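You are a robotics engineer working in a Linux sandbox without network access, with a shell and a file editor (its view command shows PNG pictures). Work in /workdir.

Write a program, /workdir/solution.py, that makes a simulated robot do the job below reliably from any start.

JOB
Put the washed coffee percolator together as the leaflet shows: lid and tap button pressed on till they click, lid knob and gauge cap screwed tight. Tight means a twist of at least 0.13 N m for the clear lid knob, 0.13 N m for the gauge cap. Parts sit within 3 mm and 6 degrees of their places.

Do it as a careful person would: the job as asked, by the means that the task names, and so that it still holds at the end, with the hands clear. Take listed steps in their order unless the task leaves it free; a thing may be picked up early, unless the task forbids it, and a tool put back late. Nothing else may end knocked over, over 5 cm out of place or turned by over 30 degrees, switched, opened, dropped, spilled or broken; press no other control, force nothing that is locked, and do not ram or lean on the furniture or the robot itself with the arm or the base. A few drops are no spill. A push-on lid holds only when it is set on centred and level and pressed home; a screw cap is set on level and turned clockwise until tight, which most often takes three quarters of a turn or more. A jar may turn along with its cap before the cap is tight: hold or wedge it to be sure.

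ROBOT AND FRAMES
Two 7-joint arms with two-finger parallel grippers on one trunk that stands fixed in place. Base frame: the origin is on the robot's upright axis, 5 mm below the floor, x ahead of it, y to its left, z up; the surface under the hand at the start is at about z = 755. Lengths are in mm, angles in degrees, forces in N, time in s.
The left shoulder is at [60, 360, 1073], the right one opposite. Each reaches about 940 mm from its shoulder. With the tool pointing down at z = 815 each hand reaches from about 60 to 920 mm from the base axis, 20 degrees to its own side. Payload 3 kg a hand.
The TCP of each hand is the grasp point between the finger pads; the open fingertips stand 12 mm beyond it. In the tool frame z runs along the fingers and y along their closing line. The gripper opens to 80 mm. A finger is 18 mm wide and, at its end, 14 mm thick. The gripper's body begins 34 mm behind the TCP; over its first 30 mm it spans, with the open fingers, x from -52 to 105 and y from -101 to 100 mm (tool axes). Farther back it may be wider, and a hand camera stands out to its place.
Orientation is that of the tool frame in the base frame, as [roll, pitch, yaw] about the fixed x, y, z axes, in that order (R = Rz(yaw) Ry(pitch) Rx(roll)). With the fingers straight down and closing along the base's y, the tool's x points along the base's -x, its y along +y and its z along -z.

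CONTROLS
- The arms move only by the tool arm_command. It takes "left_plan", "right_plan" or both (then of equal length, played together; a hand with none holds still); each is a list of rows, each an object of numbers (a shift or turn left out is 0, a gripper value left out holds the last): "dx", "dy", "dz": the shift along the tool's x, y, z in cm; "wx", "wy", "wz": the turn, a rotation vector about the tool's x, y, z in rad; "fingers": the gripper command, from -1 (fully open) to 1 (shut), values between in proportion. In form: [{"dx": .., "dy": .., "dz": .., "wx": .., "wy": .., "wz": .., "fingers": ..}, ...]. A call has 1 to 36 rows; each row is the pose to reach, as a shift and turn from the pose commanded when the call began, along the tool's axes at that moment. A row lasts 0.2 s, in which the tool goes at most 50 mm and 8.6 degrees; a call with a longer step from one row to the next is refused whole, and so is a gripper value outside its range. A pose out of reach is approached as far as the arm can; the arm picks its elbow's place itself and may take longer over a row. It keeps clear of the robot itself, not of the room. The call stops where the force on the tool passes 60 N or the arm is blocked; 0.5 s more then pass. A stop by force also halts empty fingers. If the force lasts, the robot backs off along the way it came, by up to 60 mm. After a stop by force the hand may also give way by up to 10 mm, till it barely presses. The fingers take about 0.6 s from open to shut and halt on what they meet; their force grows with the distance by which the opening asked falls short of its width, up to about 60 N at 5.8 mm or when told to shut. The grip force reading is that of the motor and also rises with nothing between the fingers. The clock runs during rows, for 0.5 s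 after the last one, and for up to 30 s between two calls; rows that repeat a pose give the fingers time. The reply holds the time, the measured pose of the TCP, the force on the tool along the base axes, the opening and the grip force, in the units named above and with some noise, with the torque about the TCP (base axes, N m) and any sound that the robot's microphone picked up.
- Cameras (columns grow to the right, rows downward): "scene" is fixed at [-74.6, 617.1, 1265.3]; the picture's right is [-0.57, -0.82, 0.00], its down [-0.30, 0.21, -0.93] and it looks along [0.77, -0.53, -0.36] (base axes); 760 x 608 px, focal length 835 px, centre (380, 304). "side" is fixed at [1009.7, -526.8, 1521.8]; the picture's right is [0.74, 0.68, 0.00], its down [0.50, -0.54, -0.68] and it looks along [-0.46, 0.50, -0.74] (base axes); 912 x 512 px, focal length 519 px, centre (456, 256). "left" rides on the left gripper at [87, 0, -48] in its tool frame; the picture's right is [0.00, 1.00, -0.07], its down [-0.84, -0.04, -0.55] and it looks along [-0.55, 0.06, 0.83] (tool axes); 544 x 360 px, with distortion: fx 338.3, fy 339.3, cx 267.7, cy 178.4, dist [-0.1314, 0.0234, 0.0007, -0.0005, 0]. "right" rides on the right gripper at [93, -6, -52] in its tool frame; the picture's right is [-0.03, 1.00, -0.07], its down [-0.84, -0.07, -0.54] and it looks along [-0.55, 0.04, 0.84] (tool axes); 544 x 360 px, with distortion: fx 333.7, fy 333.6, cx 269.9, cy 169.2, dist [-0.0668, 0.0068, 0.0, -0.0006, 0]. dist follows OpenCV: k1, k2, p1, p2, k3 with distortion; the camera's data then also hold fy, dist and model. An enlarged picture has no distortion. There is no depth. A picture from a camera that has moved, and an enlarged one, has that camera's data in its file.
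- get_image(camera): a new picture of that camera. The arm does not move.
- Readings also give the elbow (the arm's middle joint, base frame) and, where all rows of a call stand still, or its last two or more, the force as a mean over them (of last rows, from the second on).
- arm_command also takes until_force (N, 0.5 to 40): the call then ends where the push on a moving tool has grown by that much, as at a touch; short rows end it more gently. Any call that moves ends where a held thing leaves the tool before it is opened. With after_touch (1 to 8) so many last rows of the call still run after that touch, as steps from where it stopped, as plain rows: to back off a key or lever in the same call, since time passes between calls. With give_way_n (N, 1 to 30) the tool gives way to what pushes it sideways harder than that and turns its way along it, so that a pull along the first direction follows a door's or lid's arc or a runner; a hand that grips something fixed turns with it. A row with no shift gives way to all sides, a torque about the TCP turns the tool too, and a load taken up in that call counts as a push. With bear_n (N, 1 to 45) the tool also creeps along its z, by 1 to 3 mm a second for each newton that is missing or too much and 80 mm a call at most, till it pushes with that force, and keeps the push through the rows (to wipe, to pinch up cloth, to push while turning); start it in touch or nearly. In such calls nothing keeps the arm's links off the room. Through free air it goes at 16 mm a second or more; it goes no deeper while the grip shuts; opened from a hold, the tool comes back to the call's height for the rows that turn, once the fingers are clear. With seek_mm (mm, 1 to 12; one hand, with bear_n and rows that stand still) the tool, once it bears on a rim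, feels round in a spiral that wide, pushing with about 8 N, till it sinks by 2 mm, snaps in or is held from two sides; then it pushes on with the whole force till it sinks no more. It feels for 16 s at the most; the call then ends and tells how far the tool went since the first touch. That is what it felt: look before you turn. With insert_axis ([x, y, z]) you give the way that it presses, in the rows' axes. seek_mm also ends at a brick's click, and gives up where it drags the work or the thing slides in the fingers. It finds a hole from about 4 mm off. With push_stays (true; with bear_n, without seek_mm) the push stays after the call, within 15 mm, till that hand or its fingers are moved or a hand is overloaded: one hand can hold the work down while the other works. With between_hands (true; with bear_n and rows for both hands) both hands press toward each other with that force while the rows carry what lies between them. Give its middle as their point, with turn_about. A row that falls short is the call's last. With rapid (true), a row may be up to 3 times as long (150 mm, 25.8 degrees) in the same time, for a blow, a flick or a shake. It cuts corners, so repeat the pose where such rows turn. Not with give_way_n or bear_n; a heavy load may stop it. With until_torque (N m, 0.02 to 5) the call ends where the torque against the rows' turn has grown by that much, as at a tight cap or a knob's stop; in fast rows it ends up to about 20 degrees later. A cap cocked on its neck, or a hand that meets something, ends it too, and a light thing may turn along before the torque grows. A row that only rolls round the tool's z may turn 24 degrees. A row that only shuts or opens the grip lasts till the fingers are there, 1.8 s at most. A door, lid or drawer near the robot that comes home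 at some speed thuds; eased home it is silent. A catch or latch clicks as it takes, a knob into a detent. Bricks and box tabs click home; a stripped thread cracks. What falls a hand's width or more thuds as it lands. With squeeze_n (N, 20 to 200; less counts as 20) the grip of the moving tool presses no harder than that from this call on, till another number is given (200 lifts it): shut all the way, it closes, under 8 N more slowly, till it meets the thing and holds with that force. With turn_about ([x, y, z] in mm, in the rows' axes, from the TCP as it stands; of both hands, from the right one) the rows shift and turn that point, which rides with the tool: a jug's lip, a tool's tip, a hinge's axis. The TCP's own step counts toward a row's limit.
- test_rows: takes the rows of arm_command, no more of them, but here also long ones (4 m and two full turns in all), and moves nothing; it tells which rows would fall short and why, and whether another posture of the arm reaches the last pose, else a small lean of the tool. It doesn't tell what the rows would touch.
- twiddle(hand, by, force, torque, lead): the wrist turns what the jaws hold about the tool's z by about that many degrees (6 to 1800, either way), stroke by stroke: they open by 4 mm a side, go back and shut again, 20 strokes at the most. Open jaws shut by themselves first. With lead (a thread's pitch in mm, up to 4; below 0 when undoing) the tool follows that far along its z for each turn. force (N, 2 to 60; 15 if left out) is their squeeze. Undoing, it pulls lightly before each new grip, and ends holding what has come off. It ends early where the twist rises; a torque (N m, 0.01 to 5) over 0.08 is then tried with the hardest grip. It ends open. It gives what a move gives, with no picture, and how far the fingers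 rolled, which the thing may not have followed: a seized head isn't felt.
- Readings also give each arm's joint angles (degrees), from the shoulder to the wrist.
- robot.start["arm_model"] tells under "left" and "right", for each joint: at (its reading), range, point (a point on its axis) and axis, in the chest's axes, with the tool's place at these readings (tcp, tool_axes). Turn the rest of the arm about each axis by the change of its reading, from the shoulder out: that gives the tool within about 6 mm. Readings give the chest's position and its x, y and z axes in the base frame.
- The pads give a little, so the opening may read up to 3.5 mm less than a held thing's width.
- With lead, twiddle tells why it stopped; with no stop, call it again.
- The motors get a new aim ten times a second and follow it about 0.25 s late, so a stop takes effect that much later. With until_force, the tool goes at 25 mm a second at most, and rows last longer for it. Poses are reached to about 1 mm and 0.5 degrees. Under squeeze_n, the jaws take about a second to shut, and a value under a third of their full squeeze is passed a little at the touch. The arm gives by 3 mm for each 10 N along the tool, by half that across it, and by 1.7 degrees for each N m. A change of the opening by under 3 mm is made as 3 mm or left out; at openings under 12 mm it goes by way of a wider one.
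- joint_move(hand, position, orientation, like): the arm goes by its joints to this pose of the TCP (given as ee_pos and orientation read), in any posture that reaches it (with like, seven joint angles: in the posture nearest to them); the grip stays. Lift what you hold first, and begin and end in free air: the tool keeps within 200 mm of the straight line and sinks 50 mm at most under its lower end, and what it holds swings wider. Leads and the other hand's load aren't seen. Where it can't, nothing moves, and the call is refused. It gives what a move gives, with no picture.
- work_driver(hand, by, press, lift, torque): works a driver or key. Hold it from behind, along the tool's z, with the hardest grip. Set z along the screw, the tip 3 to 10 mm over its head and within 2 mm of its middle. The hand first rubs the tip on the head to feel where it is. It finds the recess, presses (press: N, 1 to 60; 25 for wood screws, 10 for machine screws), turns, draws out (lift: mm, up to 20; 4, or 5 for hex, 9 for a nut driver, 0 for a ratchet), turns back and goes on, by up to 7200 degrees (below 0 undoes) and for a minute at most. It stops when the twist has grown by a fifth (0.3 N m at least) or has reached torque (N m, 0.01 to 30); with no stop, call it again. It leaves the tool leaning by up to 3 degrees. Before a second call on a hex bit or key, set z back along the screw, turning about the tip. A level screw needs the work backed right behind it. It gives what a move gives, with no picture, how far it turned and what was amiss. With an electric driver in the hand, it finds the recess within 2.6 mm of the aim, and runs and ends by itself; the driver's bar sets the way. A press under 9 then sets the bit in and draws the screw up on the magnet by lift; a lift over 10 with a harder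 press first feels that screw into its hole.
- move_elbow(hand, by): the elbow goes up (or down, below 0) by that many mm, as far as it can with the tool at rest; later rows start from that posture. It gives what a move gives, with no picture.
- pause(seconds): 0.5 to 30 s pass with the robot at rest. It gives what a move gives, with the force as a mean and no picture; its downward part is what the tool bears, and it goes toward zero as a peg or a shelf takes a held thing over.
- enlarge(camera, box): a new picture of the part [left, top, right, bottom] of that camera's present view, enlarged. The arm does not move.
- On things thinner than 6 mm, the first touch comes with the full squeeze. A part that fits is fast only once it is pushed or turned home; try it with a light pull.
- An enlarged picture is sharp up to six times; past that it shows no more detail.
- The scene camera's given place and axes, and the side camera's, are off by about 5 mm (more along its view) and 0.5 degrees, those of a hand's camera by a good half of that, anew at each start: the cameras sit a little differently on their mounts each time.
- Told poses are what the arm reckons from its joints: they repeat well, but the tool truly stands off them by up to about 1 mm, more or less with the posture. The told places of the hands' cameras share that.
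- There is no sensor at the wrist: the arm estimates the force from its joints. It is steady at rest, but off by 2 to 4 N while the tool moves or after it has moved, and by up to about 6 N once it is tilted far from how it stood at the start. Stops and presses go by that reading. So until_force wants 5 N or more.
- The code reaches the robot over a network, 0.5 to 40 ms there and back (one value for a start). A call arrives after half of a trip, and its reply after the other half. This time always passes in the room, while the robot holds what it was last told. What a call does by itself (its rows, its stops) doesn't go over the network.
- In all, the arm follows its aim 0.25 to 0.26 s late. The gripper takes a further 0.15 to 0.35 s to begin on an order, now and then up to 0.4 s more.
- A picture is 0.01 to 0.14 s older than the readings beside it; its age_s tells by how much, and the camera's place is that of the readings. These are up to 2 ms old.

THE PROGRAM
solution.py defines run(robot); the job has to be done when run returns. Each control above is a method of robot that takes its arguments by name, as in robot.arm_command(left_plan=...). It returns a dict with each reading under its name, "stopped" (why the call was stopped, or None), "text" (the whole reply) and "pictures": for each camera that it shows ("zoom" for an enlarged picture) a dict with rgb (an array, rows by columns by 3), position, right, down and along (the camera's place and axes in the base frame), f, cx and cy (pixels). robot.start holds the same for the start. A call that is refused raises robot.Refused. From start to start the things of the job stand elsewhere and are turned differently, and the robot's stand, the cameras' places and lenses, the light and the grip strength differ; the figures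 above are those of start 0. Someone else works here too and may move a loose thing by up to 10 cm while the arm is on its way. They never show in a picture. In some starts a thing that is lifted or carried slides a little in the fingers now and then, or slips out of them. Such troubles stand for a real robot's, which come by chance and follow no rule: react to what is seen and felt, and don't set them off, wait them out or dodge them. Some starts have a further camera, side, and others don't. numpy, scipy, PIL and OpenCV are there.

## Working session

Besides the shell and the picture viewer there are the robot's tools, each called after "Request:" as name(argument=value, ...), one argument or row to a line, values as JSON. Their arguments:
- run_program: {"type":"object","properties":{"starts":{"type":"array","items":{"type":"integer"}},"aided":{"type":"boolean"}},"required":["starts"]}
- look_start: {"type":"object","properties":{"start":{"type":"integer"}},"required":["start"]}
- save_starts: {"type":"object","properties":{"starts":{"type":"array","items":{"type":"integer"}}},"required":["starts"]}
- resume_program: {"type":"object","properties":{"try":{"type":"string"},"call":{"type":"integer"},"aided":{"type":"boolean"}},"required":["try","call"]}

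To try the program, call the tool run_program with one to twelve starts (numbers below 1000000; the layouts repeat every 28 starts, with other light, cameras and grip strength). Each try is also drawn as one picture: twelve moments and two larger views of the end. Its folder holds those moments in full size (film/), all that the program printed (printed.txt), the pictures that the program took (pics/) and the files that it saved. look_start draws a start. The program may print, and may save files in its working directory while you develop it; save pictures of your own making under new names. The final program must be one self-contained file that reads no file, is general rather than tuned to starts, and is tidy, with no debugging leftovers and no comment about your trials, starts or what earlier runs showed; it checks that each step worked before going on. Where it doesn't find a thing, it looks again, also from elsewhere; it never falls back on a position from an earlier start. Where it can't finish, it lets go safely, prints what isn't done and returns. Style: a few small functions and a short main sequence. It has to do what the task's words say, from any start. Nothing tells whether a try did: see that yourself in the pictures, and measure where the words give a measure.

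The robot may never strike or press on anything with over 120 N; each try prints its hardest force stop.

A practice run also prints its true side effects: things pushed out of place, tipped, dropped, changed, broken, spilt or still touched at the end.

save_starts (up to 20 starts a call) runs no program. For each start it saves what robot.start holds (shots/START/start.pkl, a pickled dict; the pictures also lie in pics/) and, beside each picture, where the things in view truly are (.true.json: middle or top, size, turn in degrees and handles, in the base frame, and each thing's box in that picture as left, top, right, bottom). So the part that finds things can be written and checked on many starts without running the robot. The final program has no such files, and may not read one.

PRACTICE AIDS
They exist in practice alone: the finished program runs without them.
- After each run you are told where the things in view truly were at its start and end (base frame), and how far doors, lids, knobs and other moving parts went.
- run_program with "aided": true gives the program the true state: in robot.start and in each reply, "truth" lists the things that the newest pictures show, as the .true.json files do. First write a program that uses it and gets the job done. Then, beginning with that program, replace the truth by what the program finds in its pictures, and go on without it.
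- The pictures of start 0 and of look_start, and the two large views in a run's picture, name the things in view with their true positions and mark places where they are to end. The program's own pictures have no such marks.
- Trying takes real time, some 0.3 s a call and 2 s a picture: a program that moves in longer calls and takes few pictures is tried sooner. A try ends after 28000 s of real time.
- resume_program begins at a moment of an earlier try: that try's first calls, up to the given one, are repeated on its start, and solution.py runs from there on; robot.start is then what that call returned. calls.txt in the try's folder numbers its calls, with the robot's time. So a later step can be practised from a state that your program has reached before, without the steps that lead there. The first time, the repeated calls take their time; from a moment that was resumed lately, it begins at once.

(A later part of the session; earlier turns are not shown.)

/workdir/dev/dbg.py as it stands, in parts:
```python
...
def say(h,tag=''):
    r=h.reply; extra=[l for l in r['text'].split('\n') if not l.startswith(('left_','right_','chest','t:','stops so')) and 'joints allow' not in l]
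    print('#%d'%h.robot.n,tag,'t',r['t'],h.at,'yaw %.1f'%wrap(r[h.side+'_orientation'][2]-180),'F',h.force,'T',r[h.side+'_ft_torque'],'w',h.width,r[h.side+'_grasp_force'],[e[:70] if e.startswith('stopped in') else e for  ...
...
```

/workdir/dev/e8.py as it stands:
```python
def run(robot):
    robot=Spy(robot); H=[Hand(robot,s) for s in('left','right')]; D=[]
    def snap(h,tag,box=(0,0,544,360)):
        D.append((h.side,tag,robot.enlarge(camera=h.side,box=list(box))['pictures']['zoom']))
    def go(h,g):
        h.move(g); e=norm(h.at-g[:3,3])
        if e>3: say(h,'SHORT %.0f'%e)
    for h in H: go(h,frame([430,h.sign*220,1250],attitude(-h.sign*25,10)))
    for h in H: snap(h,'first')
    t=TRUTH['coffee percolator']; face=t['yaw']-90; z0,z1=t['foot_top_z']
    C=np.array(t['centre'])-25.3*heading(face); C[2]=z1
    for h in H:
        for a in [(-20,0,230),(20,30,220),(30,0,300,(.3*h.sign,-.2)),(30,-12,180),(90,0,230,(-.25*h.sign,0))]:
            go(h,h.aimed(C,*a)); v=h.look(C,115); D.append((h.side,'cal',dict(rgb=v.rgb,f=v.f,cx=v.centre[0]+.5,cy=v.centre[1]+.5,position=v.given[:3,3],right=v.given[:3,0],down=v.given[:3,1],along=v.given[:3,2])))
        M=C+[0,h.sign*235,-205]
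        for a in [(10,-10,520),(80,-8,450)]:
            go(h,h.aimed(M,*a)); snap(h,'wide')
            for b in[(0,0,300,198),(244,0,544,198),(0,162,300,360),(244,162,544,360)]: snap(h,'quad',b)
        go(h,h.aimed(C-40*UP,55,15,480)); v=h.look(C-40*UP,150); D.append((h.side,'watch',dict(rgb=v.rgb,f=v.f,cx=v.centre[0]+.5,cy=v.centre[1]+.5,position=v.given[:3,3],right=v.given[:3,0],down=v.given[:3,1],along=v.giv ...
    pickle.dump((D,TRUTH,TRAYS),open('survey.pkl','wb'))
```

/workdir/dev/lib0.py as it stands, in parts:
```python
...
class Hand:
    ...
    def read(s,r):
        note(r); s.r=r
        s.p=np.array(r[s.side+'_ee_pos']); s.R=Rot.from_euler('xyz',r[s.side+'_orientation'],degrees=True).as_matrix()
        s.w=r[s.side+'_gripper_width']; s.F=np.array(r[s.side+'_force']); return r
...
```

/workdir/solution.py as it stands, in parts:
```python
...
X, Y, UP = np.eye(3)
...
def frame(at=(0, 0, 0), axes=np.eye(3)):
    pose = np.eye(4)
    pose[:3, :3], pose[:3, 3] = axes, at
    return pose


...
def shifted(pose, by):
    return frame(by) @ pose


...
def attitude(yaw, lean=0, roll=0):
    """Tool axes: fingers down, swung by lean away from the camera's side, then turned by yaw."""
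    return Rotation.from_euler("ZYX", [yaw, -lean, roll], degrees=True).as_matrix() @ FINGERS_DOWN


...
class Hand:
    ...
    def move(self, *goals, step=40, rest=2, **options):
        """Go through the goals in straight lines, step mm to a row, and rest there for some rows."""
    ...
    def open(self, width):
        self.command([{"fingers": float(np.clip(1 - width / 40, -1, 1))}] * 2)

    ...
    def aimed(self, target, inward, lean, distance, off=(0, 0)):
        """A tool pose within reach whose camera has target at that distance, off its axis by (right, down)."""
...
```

View /workdir/dev/m.png

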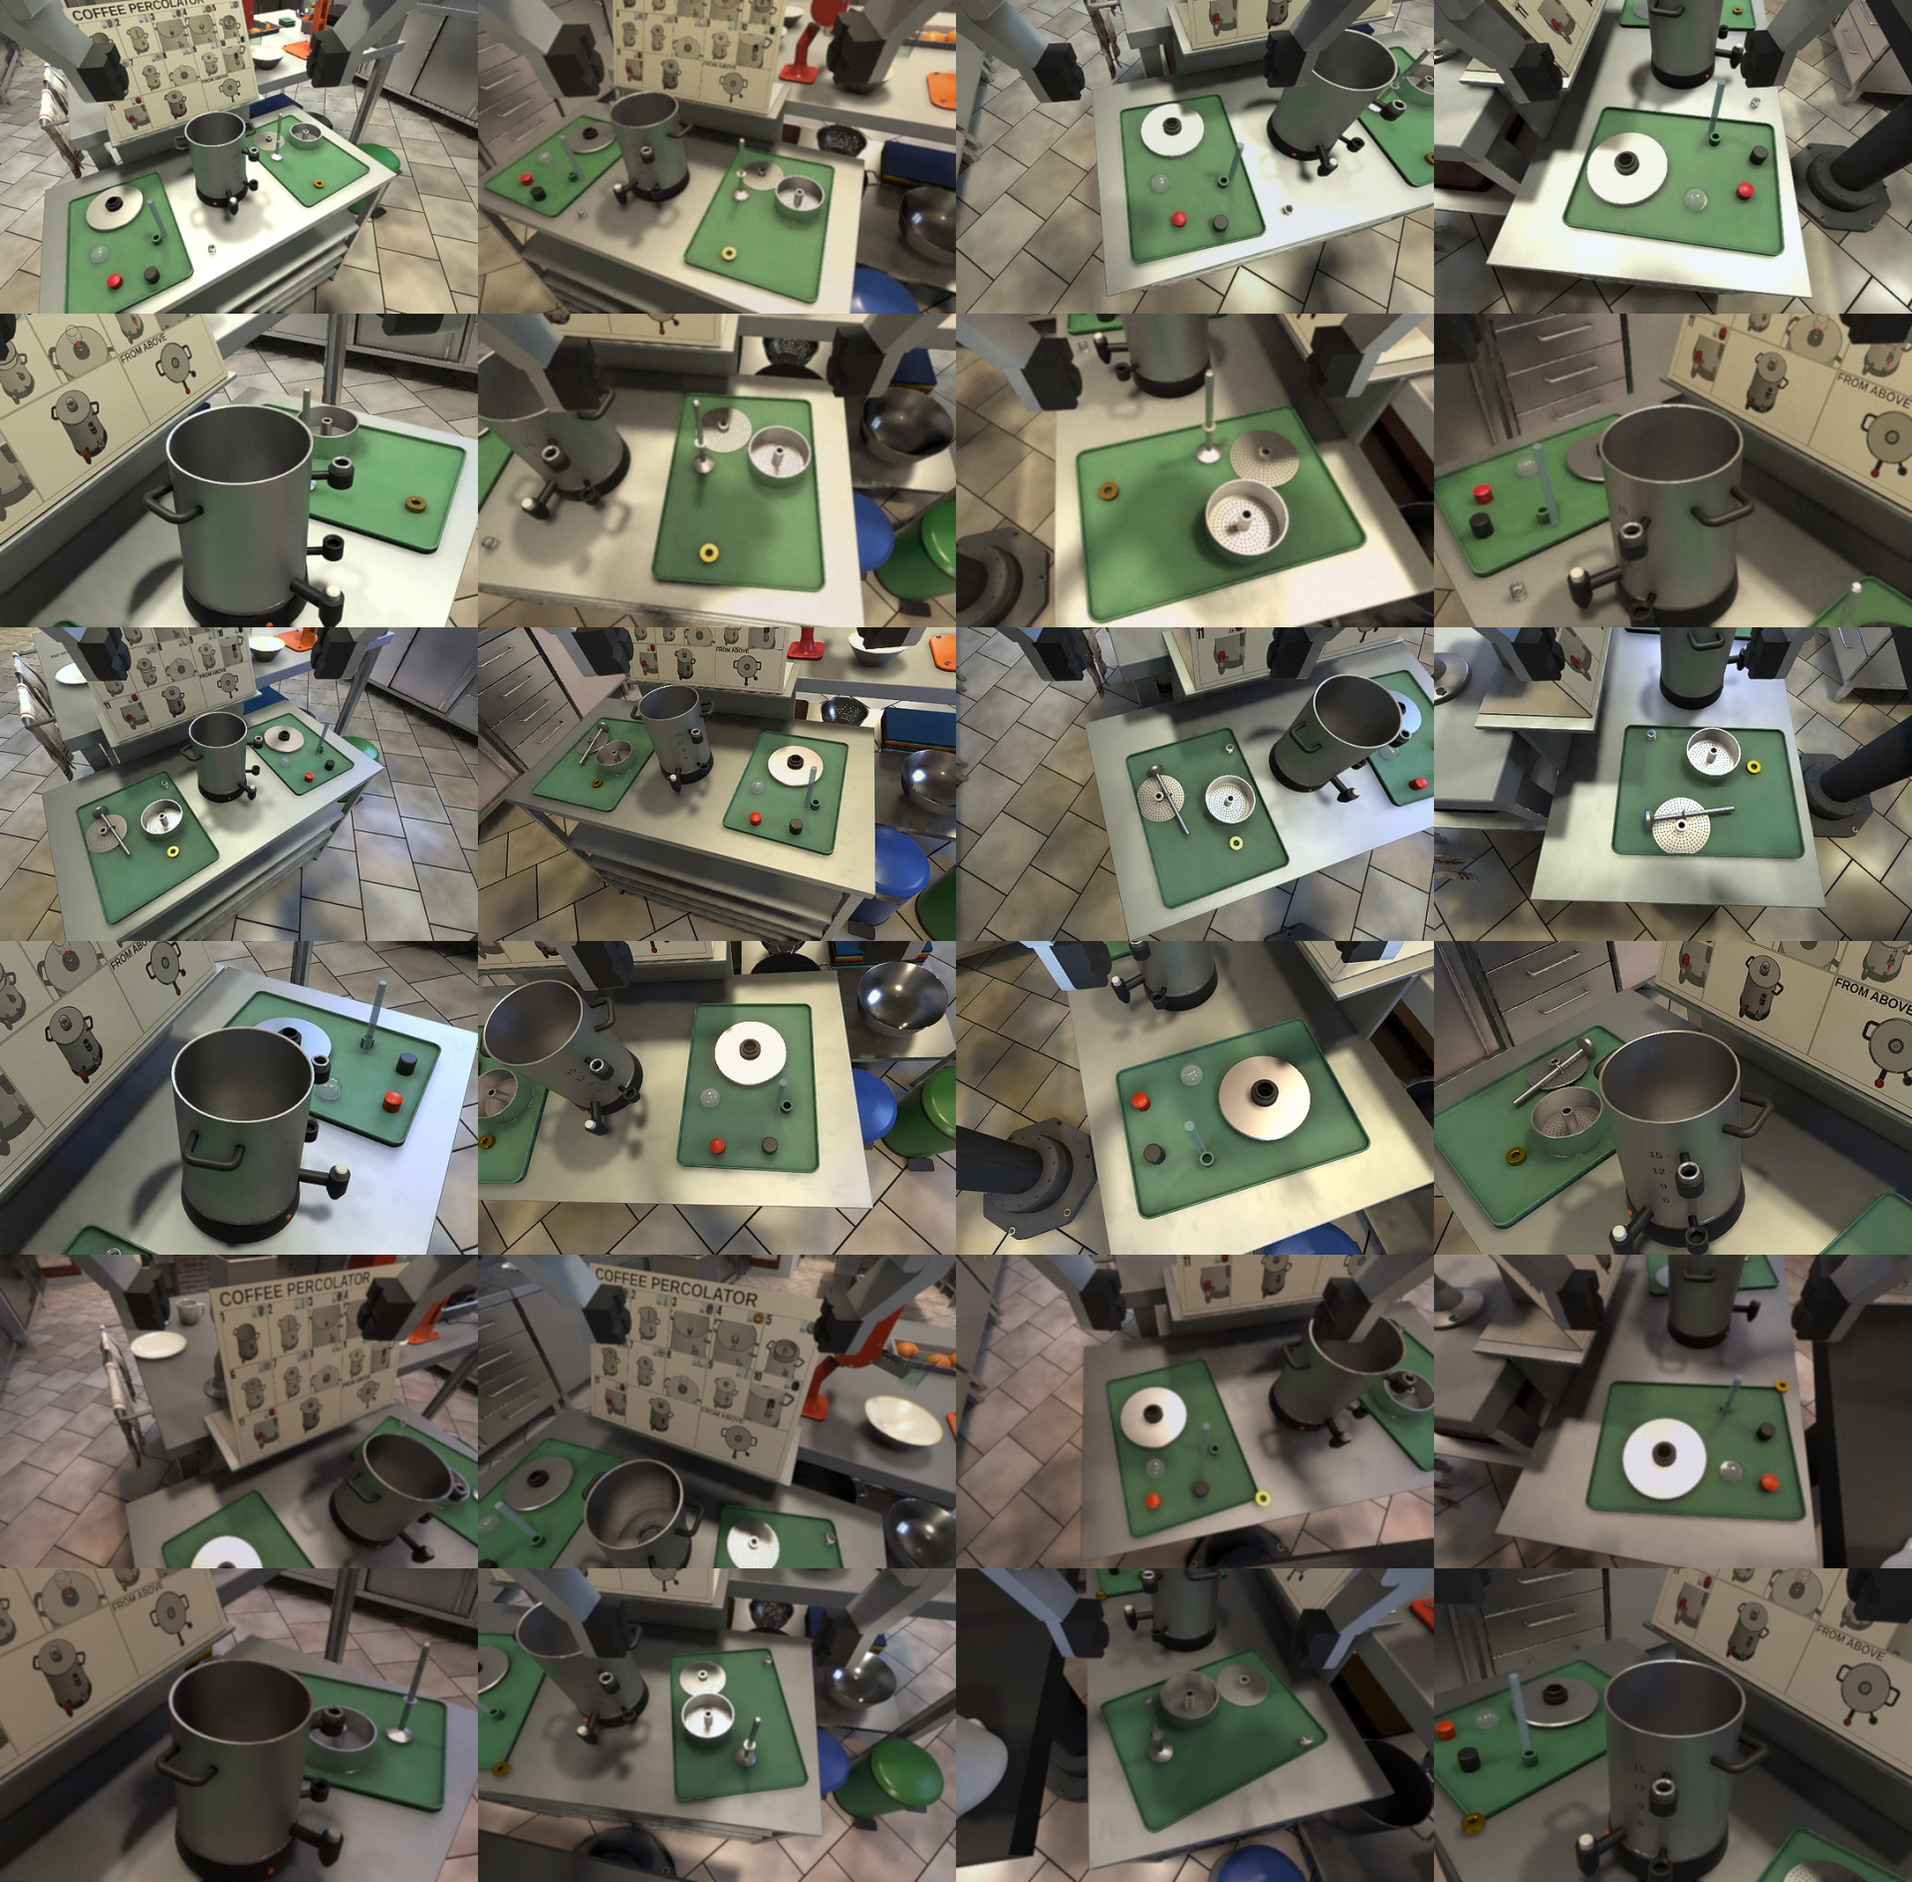

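View /workdir/dev/m0.png

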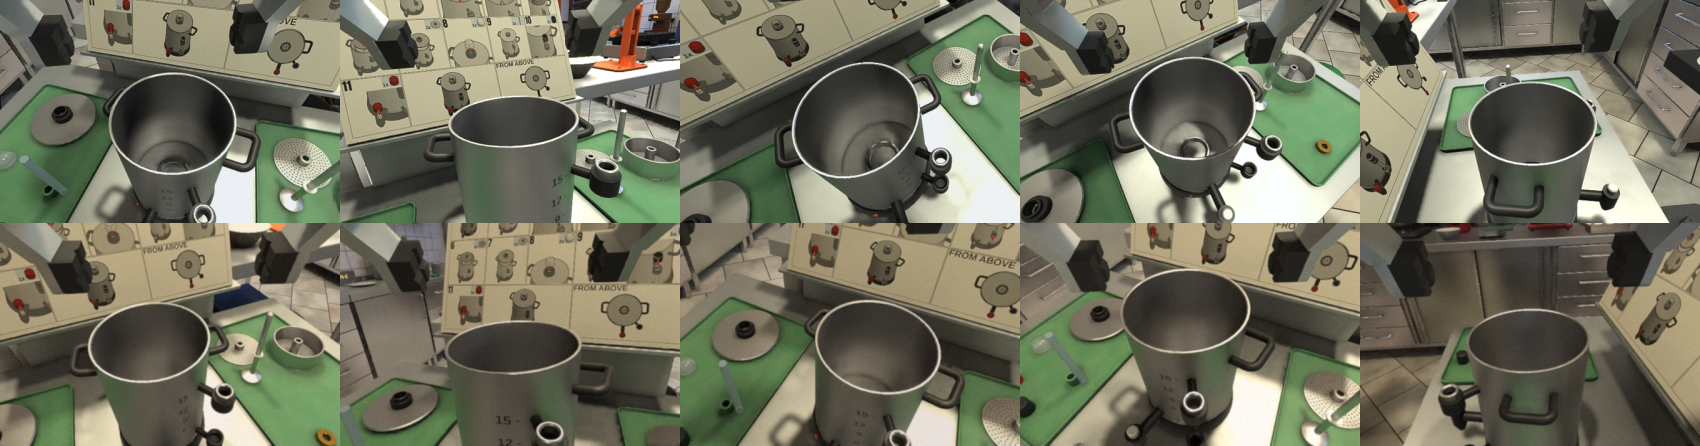

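```bash
cd /workdir; python3 - <<'E'
s=open('dev/e8.py').read()
s=s.replace("frame([430,h.sign*220,1250],attitude(-h.sign*25,10))","frame([380,h.sign*230,1250],attitude(-h.sign*28,7))")
s=s.replace("    for h in H:\n        for a in [(-20","    go(H[1],H[1].aimed(C-40*UP,55,15,480))\n    for h in H:\n        for a in [(-20")
s+='''    if abs(C[0]-670)<4 and abs(C[1]-84)<4:
        h=H[1]; P=np.array([C[0]-95,C[1]-135,z0]); h.open(20)
        for yaw,lean in[(0,0),(90,50),(-80,-60),(-80,-75)]:
            if yaw<0: P=np.array([C[0]-125,C[1]-20,z0])
            g=frame(P,attitude(yaw,lean)); h.move(shifted(g,UP*300),shifted(g,UP*75)); h.move(g,step=4,until_force=5); say(h,'touch %d z %.1f'%(lean,h.at[2]-z0)); h.move(shifted(g,UP*300))
'''
open('dev/e8.py','w').write(s[:s.index('    if abs(C[0]-670)')])
E
cat src/[a-d]_*.py dev/dbg.py dev/e8.py > solution.py
```

```text
(no output)
```

Request:
run_program(
  starts=[12,24,15,16,25,29,31,46,45,54,37,32],
  aided=true,
)

```text
start 12: the program ran to its end; ended at 46 s after 53 calls; force stops 0; side effects: none; picture: runs/014_start12/film.png
truly, at the start (base frame, mm): coffee percolator middle [696.0, 83.0, 854.0], turned 87.0 degrees; pump stem middle [875.0, 366.0, 835.0], turned -71.0 degrees; basket spring middle [745.0, 214.0, 763.0], turned -56.0 degrees; brass collar middle [826.0, 441.0, 757.0], turned 102.0 degrees; coffee basket middle [695.0, 338.0, 774.0], turned -136.0 degrees; spreader plate middle [858.0, 278.0, 761.0], turned -103.0 degrees; gauge tube middle [744.0, -208.0, 820.0], turned 177.0 degrees; percolator lid middle [866.0, -94.0, 769.0], turned 172.0 degrees; clear lid knob middle [720.0, -109.0, 767.0], turned -72.0 degrees; gauge cap middle [697.0, -196.0, 766.0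], turned -132.0 degrees; tap button middle [650.0, -115.0, 764.0], turned -35.0 degrees; green parts tray middle [799.0, -148.0, 760.0], turned -78.0 degrees; green parts tray middle [748.0, 334.0, 754.0], turned -86.0 degrees; coffee percolator leaflet middle [1004.0, 131.0, 1034.0], turned -83.0 degrees
truly, at the end (base frame, mm): coffee percolator middle [696.0, 83.0, 854.0], turned 87.0 degrees; pump stem middle [875.0, 366.0, 835.0], turned -71.0 degrees; basket spring middle [745.0, 214.0, 763.0], turned -56.0 degrees; brass collar middle [826.0, 441.0, 757.0], turned 102.0 degrees; coffee basket middle [695.0, 338.0, 774.0], turned -136.0 degrees; spreader plate middle [858.0, 278.0, 761.0], turned -103.0 degrees; gauge tube middle [744.0, -208.0, 820.0], turned 177.0 degrees; percolator lid middle [866.0, -94.0, 769.0], turned 172.0 degrees; clear lid knob middle [720.0, -109.0, 767.0], turned -72.0 degrees; gauge cap middle [697.0, -196.0, 766.0], turned -132.0 degrees; tap button middle [650.0, -115.0, 764.0], turned -35.0 degrees

start 24: the program ran to its end; ended at 47 s after 53 calls; force stops 0; side effects: none; picture: runs/014_start24/film.png
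truly, at the start (base frame, mm): coffee percolator middle [661.0, -27.0, 849.0], turned 178.0 degrees; pump stem middle [703.0, 278.0, 830.0], turned -41.0 degrees; basket spring middle [705.0, 131.0, 759.0], turned -95.0 degrees; brass collar middle [879.0, 169.0, 755.0], turned 75.0 degrees; coffee basket middle [780.0, 186.0, 771.0], turned -46.0 degrees; spreader plate middle [872.0, 288.0, 758.0], turned -89.0 degrees; gauge tube middle [678.0, -325.0, 816.0], turned -171.0 degrees; percolator lid middle [776.0, -283.0, 766.0], turned -55.0 degrees; clear lid knob middle [660.0, -227.0, 764.0], turned -53.0 degrees; gauge cap middle [583.0, -314.0, 763.0], turned 105.0 degrees; tap button middle [597.0, -230.0, 761.0], turned 43.0 degrees; green parts tray middle [719.0, -278.0, 757.0], turned -95.0 degrees; green parts tray middle [796.0, 223.0, 752.0], turned -94.0 degrees; coffee percolator leaflet middle [994.0, -45.0, 1032.0], turned -97.0 degrees
truly, at the end (base frame, mm): coffee percolator middle [661.0, -27.0, 849.0], turned 178.0 degrees; pump stem middle [703.0, 278.0, 830.0], turned -41.0 degrees; basket spring middle [705.0, 131.0, 759.0], turned -95.0 degrees; brass collar middle [879.0, 169.0, 755.0], turned 75.0 degrees; coffee basket middle [780.0, 186.0, 771.0], turned -46.0 degrees; spreader plate middle [872.0, 288.0, 758.0], turned -89.0 degrees; gauge tube middle [678.0, -325.0, 816.0], turned -171.0 degrees; percolator lid middle [776.0, -283.0, 766.0], turned -55.0 degrees; clear lid knob middle [660.0, -227.0, 764.0], turned -53.0 degrees; gauge cap middle [583.0, -314.0, 763.0], turned 105.0 degrees; tap button middle [597.0, -230.0, 761.0], turned 43.0 degrees

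start 15: the program ran to its end; ended at 45 s after 53 calls; force stops 0; side effects: none; picture: runs/014_start15/film.png
truly, at the start (base frame, mm): coffee percolator middle [547.0, 140.0, 856.0], turned -96.0 degrees; pump stem middle [468.0, 312.0, 800.0], turned -91.0 degrees; basket spring middle [432.0, 194.0, 761.0], turned -174.0 degrees; brass collar middle [676.0, 369.0, 762.0], turned -62.0 degrees; coffee basket middle [528.0, 331.0, 778.0], turned -44.0 degrees; spreader plate middle [590.0, 452.0, 765.0], turned -20.0 degrees; gauge tube middle [568.0, -208.0, 822.0], turned 132.0 degrees; percolator lid middle [670.0, -82.0, 773.0], turned -99.0 degrees; clear lid knob middle [558.0, -59.0, 771.0], turned -12.0 degrees; gauge cap middle [500.0, -181.0, 770.0], turned 145.0 degrees; tap button middle [477.0, -98.0, 767.0], turned -32.0 degrees; green parts tray middle [621.0, -115.0, 763.0], turned -75.0 degrees; green parts tray middle [540.0, 399.0, 759.0], turned -89.0 degrees; coffee percolator leaflet middle [822.0, 158.0, 1038.0], turned -85.0 degrees; cheese grater crank middle [1037.0, -103.0, 1060.0], turned to -0.0 degrees (shut 0.0, open 360.0)
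truly, at the end (base frame, mm): coffee percolator middle [547.0, 140.0, 856.0], turned -96.0 degrees; pump stem middle [468.0, 312.0, 800.0], turned -91.0 degrees; basket spring middle [432.0, 194.0, 761.0], turned -174.0 degrees; brass collar middle [676.0, 369.0, 762.0], turned -62.0 degrees; coffee basket middle [528.0, 331.0, 778.0], turned -44.0 degrees; spreader plate middle [590.0, 452.0, 765.0], turned -20.0 degrees; gauge tube middle [568.0, -208.0, 822.0], turned 132.0 degrees; percolator lid middle [670.0, -82.0, 773.0], turned -99.0 degrees; clear lid knob middle [558.0, -59.0, 771.0], turned -12.0 degrees; gauge cap middle [500.0, -181.0, 770.0], turned 145.0 degrees; tap button middle [477.0, -98.0, 767.0], turned -32.0 degrees
truly, parts that move: cheese grater crank turns from 0 (shut) to 360 (open) degrees: -0 at the start, -0 to -0 on the way, -0 at the end; mash mill crank turns from 0 (shut) to 360 (open) degrees: -0 at the start, -0 to -0 on the way, -0 at the end

start 16: the program ran to its end; ended at 46 s after 53 calls; force stops 0; side effects: none; picture: runs/014_start16/film.png
truly, at the start (base frame, mm): coffee percolator middle [613.0, 97.0, 849.0], turned -81.0 degrees; pump stem middle [648.0, 455.0, 763.0], turned 63.0 degrees; basket spring middle [538.0, 281.0, 759.0], turned 89.0 degrees; brass collar middle [613.0, 457.0, 754.0], turned 33.0 degrees; coffee basket middle [693.0, 307.0, 771.0], turned -127.0 degrees; spreader plate middle [699.0, 415.0, 758.0], turned 99.0 degrees; gauge tube middle [538.0, -275.0, 816.0], turned 9.0 degrees; percolator lid middle [690.0, -211.0, 766.0], turned -75.0 degrees; clear lid knob middle [580.0, -147.0, 764.0], turned 32.0 degrees; gauge cap middle [484.0, -213.0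, 763.0], turned -80.0 degrees; tap button middle [496.0, -134.0, 760.0], turned -165.0 degrees; coffee percolator leaflet middle [873.0, 57.0, 1031.0], turned -93.0 degrees; green parts tray middle [616.0, -204.0, 756.0], turned -103.0 degrees; green parts tray middle [699.0, 359.0, 752.0], turned -96.0 degrees
truly, at the end (base frame, mm): coffee percolator middle [613.0, 97.0, 849.0], turned -81.0 degrees; pump stem middle [648.0, 455.0, 763.0], turned 63.0 degrees; basket spring middle [538.0, 281.0, 759.0], turned 89.0 degrees; brass collar middle [613.0, 457.0, 754.0], turned 33.0 degrees; coffee basket middle [693.0, 307.0, 771.0], turned -127.0 degrees; spreader plate middle [699.0, 415.0, 758.0], turned 99.0 degrees; gauge tube middle [538.0, -275.0, 816.0], turned 9.0 degrees; percolator lid middle [690.0, -211.0, 766.0], turned -75.0 degrees; clear lid knob middle [580.0, -147.0, 764.0], turned 32.0 degrees; gauge cap middle [484.0, -213.0, 763.0], turned -80.0 degrees; tap button middle [496.0, -134.0, 760.0], turned -165.0 degrees
truly, parts that move: mash mill crank turns from 0 (shut) to 360 (open) degrees: -0 at the start, -0 to -0 on the way, -0 at the end

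start 25: the program ran to its end; ended at 47 s after 53 calls; force stops 0; side effects: none; picture: runs/014_start25/film.png
truly, at the start (base frame, mm): coffee percolator middle [661.0, 6.0, 848.0], turned -99.0 degrees; pump stem middle [598.0, 309.0, 829.0], turned 176.0 degrees; basket spring middle [536.0, 159.0, 760.0], turned 51.0 degrees; brass collar middle [797.0, 170.0, 755.0], turned 170.0 degrees; coffee basket middle [626.0, 207.0, 771.0], turned -144.0 degrees; spreader plate middle [727.0, 298.0, 759.0], turned 126.0 degrees; gauge tube middle [666.0, -335.0, 815.0], turned 165.0 degrees; percolator lid middle [772.0, -261.0, 767.0], turned -31.0 degrees; clear lid knob middle [638.0, -194.0, 765.0], turned 96.0 degrees; gauge cap middle [588.0, -329.0, 764.0], turned -32.0 degrees; tap button middle [572.0, -248.0, 761.0], turned 122.0 degrees; green parts tray middle [650.0, 261.0, 752.0], turned -91.0 degrees; green parts tray middle [703.0, -284.0, 758.0], turned -92.0 degrees; coffee percolator leaflet middle [912.0, 21.0, 1032.0], turned -89.0 degrees
truly, at the end (base frame, mm): coffee percolator middle [661.0, 6.0, 848.0], turned -99.0 degrees; pump stem middle [598.0, 309.0, 829.0], turned 176.0 degrees; basket spring middle [536.0, 159.0, 760.0], turned 51.0 degrees; brass collar middle [797.0, 170.0, 755.0], turned 170.0 degrees; coffee basket middle [626.0, 207.0, 771.0], turned -144.0 degrees; spreader plate middle [727.0, 298.0, 759.0], turned 126.0 degrees; gauge tube middle [666.0, -335.0, 815.0], turned 165.0 degrees; percolator lid middle [772.0, -261.0, 767.0], turned -31.0 degrees; clear lid knob middle [638.0, -194.0, 765.0], turned 96.0 degrees; gauge cap middle [588.0, -329.0, 764.0], turned -32.0 degrees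; tap button middle [572.0, -248.0, 761.0], turned 122.0 degrees
truly, parts that move: mash mill crank turns from 0 (shut) to 360 (open) degrees: -0 at the start, -0 to -0 on the way, -0 at the end; cheese grater crank turns from 0 (shut) to 360 (open) degrees: -0 at the start, -0 to -0 on the way, -0 at the end

start 29: the program ran to its end; ended at 47 s after 53 calls; force stops 0; side effects: none; picture: runs/014_start29/film.png
truly, at the start (base frame, mm): coffee percolator middle [633.0, 146.0, 844.0], turned -77.0 degrees; pump stem middle [615.0, 361.0, 826.0], turned 7.0 degrees; basket spring middle [650.0, 323.0, 756.0], turned 98.0 degrees; brass collar middle [503.0, 476.0, 751.0], turned -64.0 degrees; coffee basket middle [481.0, 339.0, 767.0], turned -114.0 degrees; spreader plate middle [678.0, 477.0, 756.0], turned -144.0 degrees; gauge tube middle [570.0, -155.0, 811.0], turned 62.0 degrees; percolator lid middle [725.0, -54.0, 762.0], turned 123.0 degrees; clear lid knob middle [591.0, -30.0, 760.0], turned 149.0 degrees; gauge cap middle [538.0, -139.0, 759.0], turned -157.0 degrees; tap button middle [535.0, -56.0, 757.0], turned -54.0 degrees; green parts tray middle [556.0, 413.0, 748.0], turned -83.0 degrees; coffee percolator leaflet middle [834.0, 197.0, 1028.0], turned -83.0 degrees; green parts tray middle [648.0, -83.0, 753.0], turned -85.0 degrees
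truly, at the end (base frame, mm): coffee percolator middle [633.0, 146.0, 844.0], turned -77.0 degrees; pump stem middle [616.0, 360.0, 826.0], turned 7.0 degrees; basket spring middle [650.0, 322.0, 756.0], turned 98.0 degrees; brass collar middle [503.0, 476.0, 751.0], turned -65.0 degrees; coffee basket middle [481.0, 338.0, 767.0], turned -114.0 degrees; spreader plate middle [678.0, 476.0, 757.0], turned -143.0 degrees; gauge tube middle [570.0, -155.0, 811.0], turned 62.0 degrees; percolator lid middle [725.0, -54.0, 762.0], turned 123.0 degrees; clear lid knob middle [591.0, -30.0, 760.0], turned 149.0 degrees; gauge cap middle [538.0, -139.0, 759.0], turned -157.0 degrees; tap button middle [535.0, -56.0, 757.0], turned -54.0 degrees; coffee percolator leaflet middle [834.0, 197.0, 1028.0], turned -83.0 degrees; green parts tray middle [557.0, 413.0, 748.0], turned -83.0 degrees
truly, parts that move: mash mill crank turns from 0 (shut) to 360 (open) degrees: -0 at the start, -0 to -0 on the way, -0 at the end; cheese grater crank turns from 0 (shut) to 360 (open) degrees: -0 at the start, -0 to -0 on the way, -0 at the end

start 31: the program ran to its end; ended at 46 s after 53 calls; force stops 0; side effects: none; picture: runs/014_start31/film.png
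truly, at the start (base frame, mm): coffee percolator middle [705.0, -68.0, 854.0], turned -88.0 degrees; pump stem middle [637.0, 228.0, 836.0], turned -32.0 degrees; basket spring middle [791.0, 66.0, 765.0], turned 166.0 degrees; brass collar middle [585.0, 247.0, 760.0], turned 151.0 degrees; coffee basket middle [727.0, 123.0, 776.0], turned 75.0 degrees; spreader plate middle [814.0, 247.0, 765.0], turned 143.0 degrees; gauge tube middle [603.0, -378.0, 821.0], turned 97.0 degrees; percolator lid middle [749.0, -278.0, 771.0], turned 32.0 degrees; clear lid knob middle [622.0, -220.0, 769.0], turned -65.0 degrees; gauge cap middle [561.0, -351.0, 768.0], turned -94.0 degrees; tap button middle [576.0, -248.0, 766.0], turned -47.0 degrees; green parts tray middle [733.0, 179.0, 757.0], turned -97.0 degrees; green parts tray middle [691.0, -309.0, 762.0], turned -91.0 degrees
truly, at the end (base frame, mm): coffee percolator middle [705.0, -68.0, 854.0], turned -88.0 degrees; pump stem middle [637.0, 228.0, 836.0], turned -32.0 degrees; basket spring middle [791.0, 66.0, 765.0], turned 166.0 degrees; brass collar middle [585.0, 247.0, 760.0], turned 151.0 degrees; coffee basket middle [727.0, 123.0, 776.0], turned 75.0 degrees; spreader plate middle [814.0, 247.0, 766.0], turned 143.0 degrees; gauge tube middle [603.0, -378.0, 821.0], turned 97.0 degrees; percolator lid middle [749.0, -278.0, 771.0], turned 32.0 degrees; clear lid knob middle [622.0, -220.0, 769.0], turned -65.0 degrees; gauge cap middle [561.0, -351.0, 768.0], turned -94.0 degrees; tap button middle [576.0, -248.0, 766.0], turned -47.0 degrees
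truly, parts that move: mash mill crank turns from 0 (shut) to 360 (open) degrees: -0 at the start, -0 to -0 on the way, -0 at the end

start 46: the program ran to its end; ended at 47 s after 53 calls; force stops 0; side effects: none; picture: runs/014_start46/film.png
truly, at the start (base frame, mm): coffee percolator middle [690.0, -92.0, 846.0], turned -111.0 degrees; pump stem middle [732.0, 206.0, 827.0], turned 96.0 degrees; basket spring middle [656.0, 107.0, 758.0], turned -96.0 degrees; brass collar middle [784.0, 271.0, 753.0], turned 95.0 degrees; coffee basket middle [754.0, 117.0, 769.0], turned -96.0 degrees; spreader plate middle [903.0, 211.0, 758.0], turned -35.0 degrees; gauge tube middle [645.0, -431.0, 813.0], turned -3.0 degrees; percolator lid middle [804.0, -359.0, 764.0], turned -152.0 degrees; clear lid knob middle [660.0, -299.0, 762.0], turned 112.0 degrees; gauge cap middle [625.0, -370.0, 761.0], turned 15.0 degrees; tap button middle [591.0, -301.0, 759.0], turned 98.0 degrees; green parts tray middle [731.0, -353.0, 755.0], turned -91.0 degrees; green parts tray middle [769.0, 170.0, 750.0], turned -96.0 degrees
truly, at the end (base frame, mm): coffee percolator middle [690.0, -92.0, 846.0], turned -111.0 degrees; pump stem middle [732.0, 206.0, 827.0], turned 96.0 degrees; basket spring middle [656.0, 107.0, 758.0], turned -96.0 degrees; brass collar middle [784.0, 271.0, 753.0], turned 95.0 degrees; coffee basket middle [754.0, 117.0, 769.0], turned -96.0 degrees; spreader plate middle [902.0, 211.0, 758.0], turned -35.0 degrees; gauge tube middle [645.0, -431.0, 813.0], turned -3.0 degrees; percolator lid middle [804.0, -359.0, 764.0], turned -152.0 degrees; clear lid knob middle [660.0, -299.0, 762.0], turned 112.0 degrees;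 gauge cap middle [625.0, -370.0, 761.0], turned 15.0 degrees; tap button middle [591.0, -301.0, 759.0], turned 98.0 degrees
truly, parts that move: mash mill crank turns from 0 (shut) to 360 (open) degrees: -0 at the start, -0 to -0 on the way, -0 at the end

start 45: the program ran to its end; ended at 46 s after 53 calls; force stops 0; side effects: none; picture: runs/014_start45/film.png
truly, at the start (base frame, mm): coffee percolator middle [467.0, -12.0, 849.0], turned -77.0 degrees; pump stem middle [418.0, -375.0, 830.0], turned 160.0 degrees; basket spring middle [353.0, -82.0, 753.0], turned -174.0 degrees; brass collar middle [398.0, -245.0, 754.0], turned 174.0 degrees; coffee basket middle [529.0, -221.0, 770.0], turned 122.0 degrees; spreader plate middle [547.0, -338.0, 758.0], turned -24.0 degrees; gauge tube middle [542.0, 306.0, 815.0], turned -75.0 degrees; percolator lid middle [397.0, 232.0, 765.0], turned 24.0 degrees; clear lid knob middle [517.0, 178.0, 763.0], turned 42.0 degrees; gauge cap middle [603.0, 298.0, 762.0], turned -26.0 degrees; tap button middle [593.0, 228.0, 760.0], turned -102.0 degrees; coffee percolator leaflet middle [730.0, 2.0, 1030.0], turned -83.0 degrees; green parts tray middle [477.0, 240.0, 756.0], turned 100.0 degrees; cheese grater crank middle [951.0, -254.0, 1052.0], turned to -0.0 degrees (shut 0.0, open 360.0); green parts tray middle [540.0, -267.0, 751.0], turned 94.0 degrees; cheese bowl middle [940.0, -403.0, 903.0], turned 164.0 degrees
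truly, at the end (base frame, mm): coffee percolator middle [467.0, -12.0, 849.0], turned -77.0 degrees; pump stem middle [418.0, -375.0, 830.0], turned 160.0 degrees; basket spring middle [353.0, -82.0, 753.0], turned -174.0 degrees; brass collar middle [398.0, -245.0, 754.0], turned 174.0 degrees; coffee basket middle [529.0, -221.0, 770.0], turned 122.0 degrees; spreader plate middle [547.0, -338.0, 758.0], turned -24.0 degrees; gauge tube middle [542.0, 306.0, 815.0], turned -75.0 degrees; percolator lid middle [397.0, 232.0, 765.0], turned 24.0 degrees; clear lid knob middle [517.0, 178.0, 763.0], turned 42.0 degrees; gauge cap middle [603.0, 298.0, 762.0], turned -26.0 degrees; tap button middle [593.0, 228.0, 760.0], turned -102.0 degrees
truly, parts that move: cheese grater crank turns from 0 (shut) to 360 (open) degrees: -0 at the start, -0 to -0 on the way, -0 at the end; mash mill crank turns from 0 (shut) to 360 (open) degrees: -0 at the start, -0 to -0 on the way, -0 at the end

start 54: the program ran to its end; ended at 47 s after 53 calls; force stops 0; side effects: none; picture: runs/014_start54/film.png
truly, at the start (base frame, mm): coffee percolator middle [656.0, 19.0, 848.0], turned -104.0 degrees; pump stem middle [560.0, -305.0, 828.0], turned -82.0 degrees; basket spring middle [538.0, 82.0, 751.0], turned 72.0 degrees; brass collar middle [566.0, -179.0, 750.0], turned -26.0 degrees; coffee basket middle [649.0, -170.0, 767.0], turned -85.0 degrees; spreader plate middle [688.0, -289.0, 754.0], turned -27.0 degrees; gauge tube middle [739.0, 319.0, 813.0], turned 56.0 degrees; percolator lid middle [620.0, 242.0, 763.0], turned -65.0 degrees; clear lid knob middle [732.0, 204.0, 761.0], turned 31.0 degrees; gauge cap middle [804.0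, 330.0, 760.0], turned -21.0 degrees; tap button middle [796.0, 235.0, 757.0], turned -119.0 degrees; green parts tray middle [680.0, 270.0, 753.0], turned 93.0 degrees; green parts tray middle [704.0, -239.0, 747.0], turned 93.0 degrees; coffee percolator leaflet middle [933.0, 20.0, 1027.0], turned -87.0 degrees
truly, at the end (base frame, mm): coffee percolator middle [656.0, 19.0, 848.0], turned -104.0 degrees; pump stem middle [560.0, -305.0, 828.0], turned -82.0 degrees; basket spring middle [538.0, 82.0, 751.0], turned 72.0 degrees; brass collar middle [566.0, -179.0, 750.0], turned -26.0 degrees; coffee basket middle [649.0, -170.0, 767.0], turned -85.0 degrees; spreader plate middle [688.0, -289.0, 754.0], turned -27.0 degrees; gauge tube middle [739.0, 319.0, 813.0], turned 56.0 degrees; percolator lid middle [620.0, 242.0, 763.0], turned -65.0 degrees; clear lid knob middle [732.0, 204.0, 761.0], turned 31.0 degrees; gauge cap middle [804.0, 330.0, 760.0], turned -21.0 degrees; tap button middle [796.0, 235.0, 757.0], turned -119.0 degrees
truly, parts that move: mash mill crank turns from 0 (shut) to 360 (open) degrees: -0 at the start, -0 to -0 on the way, -0 at the end

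start 37: the program ran to its end; ended at 45 s after 53 calls; force stops 0; side effects: none; picture: runs/014_start37/film.png
truly, at the start (base frame, mm): coffee percolator middle [574.0, 142.0, 845.0], turned -103.0 degrees; pump stem middle [670.0, -207.0, 826.0], turned -50.0 degrees; basket spring middle [752.0, -26.0, 756.0], turned -142.0 degrees; brass collar middle [764.0, -207.0, 751.0], turned -33.0 degrees; coffee basket middle [670.0, -90.0, 767.0], turned 155.0 degrees; spreader plate middle [553.0, -107.0, 755.0], turned -155.0 degrees; gauge tube middle [685.0, 456.0, 811.0], turned 12.0 degrees; percolator lid middle [537.0, 385.0, 762.0], turned -167.0 degrees; clear lid knob middle [673.0, 341.0, 760.0], turned -26.0 degrees; gauge cap middle [716.0, 472.0, 759.0], turned 171.0 degrees; tap button middle [741.0, 388.0, 757.0], turned 102.0 degrees; green parts tray middle [673.0, -128.0, 748.0], turned 98.0 degrees; coffee percolator leaflet middle [865.0, 150.0, 1027.0], turned -88.0 degrees; green parts tray middle [628.0, 404.0, 753.0], turned 101.0 degrees
truly, at the end (base frame, mm): coffee percolator middle [574.0, 142.0, 845.0], turned -103.0 degrees; pump stem middle [670.0, -207.0, 826.0], turned -50.0 degrees; basket spring middle [752.0, -26.0, 756.0], turned -142.0 degrees; brass collar middle [764.0, -207.0, 751.0], turned -33.0 degrees; coffee basket middle [670.0, -90.0, 767.0], turned 155.0 degrees; spreader plate middle [553.0, -107.0, 755.0], turned -155.0 degrees; gauge tube middle [685.0, 456.0, 811.0], turned 12.0 degrees; percolator lid middle [537.0, 385.0, 762.0], turned -167.0 degrees; clear lid knob middle [673.0, 341.0, 760.0], turned -26.0 degrees; gauge cap middle [716.0, 472.0, 759.0], turned 171.0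 degrees; tap button middle [741.0, 388.0, 757.0], turned 102.0 degrees
truly, parts that move: mash mill crank turns from 0 (shut) to 360 (open) degrees: -0 at the start, -0 to -0 on the way, -0 at the end

start 32: the program ran to its end; ended at 46 s after 53 calls; force stops 0; side effects: none; picture: runs/014_start32/film.png
truly, at the start (base frame, mm): coffee percolator middle [472.0, -65.0, 856.0], turned -90.0 degrees; pump stem middle [667.0, -329.0, 837.0], turned -154.0 degrees; basket spring middle [460.0, -243.0, 768.0], turned 110.0 degrees; brass collar middle [552.0, -381.0, 763.0], turned -80.0 degrees; coffee basket middle [550.0, -255.0, 779.0], turned 178.0 degrees; spreader plate middle [459.0, -350.0, 767.0], turned 130.0 degrees; gauge tube middle [634.0, 277.0, 823.0], turned -27.0 degrees; percolator lid middle [456.0, 229.0, 774.0], turned -135.0 degrees; clear lid knob middle [589.0, 159.0, 772.0], turned 123.0 degrees; gauge cap middle [669.0, 194.0, 771.0], turned 62.0 degrees; tap button middle [638.0, 140.0, 769.0], turned -109.0 degrees; coffee percolator leaflet middle [761.0, -59.0, 1040.0], turned -95.0 degrees; green parts tray middle [544.0, -328.0, 760.0], turned 79.0 degrees; green parts tray middle [551.0, 216.0, 765.0], turned 72.0 degrees
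truly, at the end (base frame, mm): coffee percolator middle [472.0, -65.0, 856.0], turned -90.0 degrees; pump stem middle [667.0, -329.0, 837.0], turned -154.0 degrees; basket spring middle [460.0, -243.0, 768.0], turned 110.0 degrees; brass collar middle [552.0, -381.0, 763.0], turned -80.0 degrees; coffee basket middle [550.0, -255.0, 779.0], turned 178.0 degrees; spreader plate middle [459.0, -350.0, 767.0], turned 130.0 degrees; gauge tube middle [634.0, 277.0, 823.0], turned -27.0 degrees; percolator lid middle [456.0, 229.0, 774.0], turned -135.0 degrees; clear lid knob middle [589.0, 159.0, 772.0], turned 123.0 degrees; gauge cap middle [669.0, 194.0, 771.0], turned 62.0 degrees; tap button middle [638.0, 140.0, 769.0], turned -109.0 degrees
truly, parts that move: mash mill crank turns from 0 (shut) to 360 (open) degrees: -0 at the start, -0 to -0 on the way, -0 at the end
```

```bash
cd /workdir; ls -l --time-style=full-iso runs/014*/survey.pkl | cut -c40-
```

```text
01-04 18:07:38.195651003 +0000 runs/014_start12/survey.pkl
01-04 18:07:41.435651122 +0000 runs/014_start15/survey.pkl
01-04 18:09:25.411654922 +0000 runs/014_start16/survey.pkl
01-04 18:09:25.415654922 +0000 runs/014_start24/survey.pkl
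01-04 18:07:33.519650833 +0000 runs/014_start25/survey.pkl
01-04 18:10:01.335656235 +0000 runs/014_start29/survey.pkl
01-04 18:09:47.043655713 +0000 runs/014_start31/survey.pkl
01-04 18:08:42.671653360 +0000 runs/014_start32/survey.pkl
01-04 18:08:28.695652849 +0000 runs/014_start37/survey.pkl
01-04 18:07:53.031651546 +0000 runs/014_start45/survey.pkl
01-04 18:08:49.235653600 +0000 runs/014_start46/survey.pkl
01-04 18:09:01.467654047 +0000 runs/014_start54/survey.pkl
```

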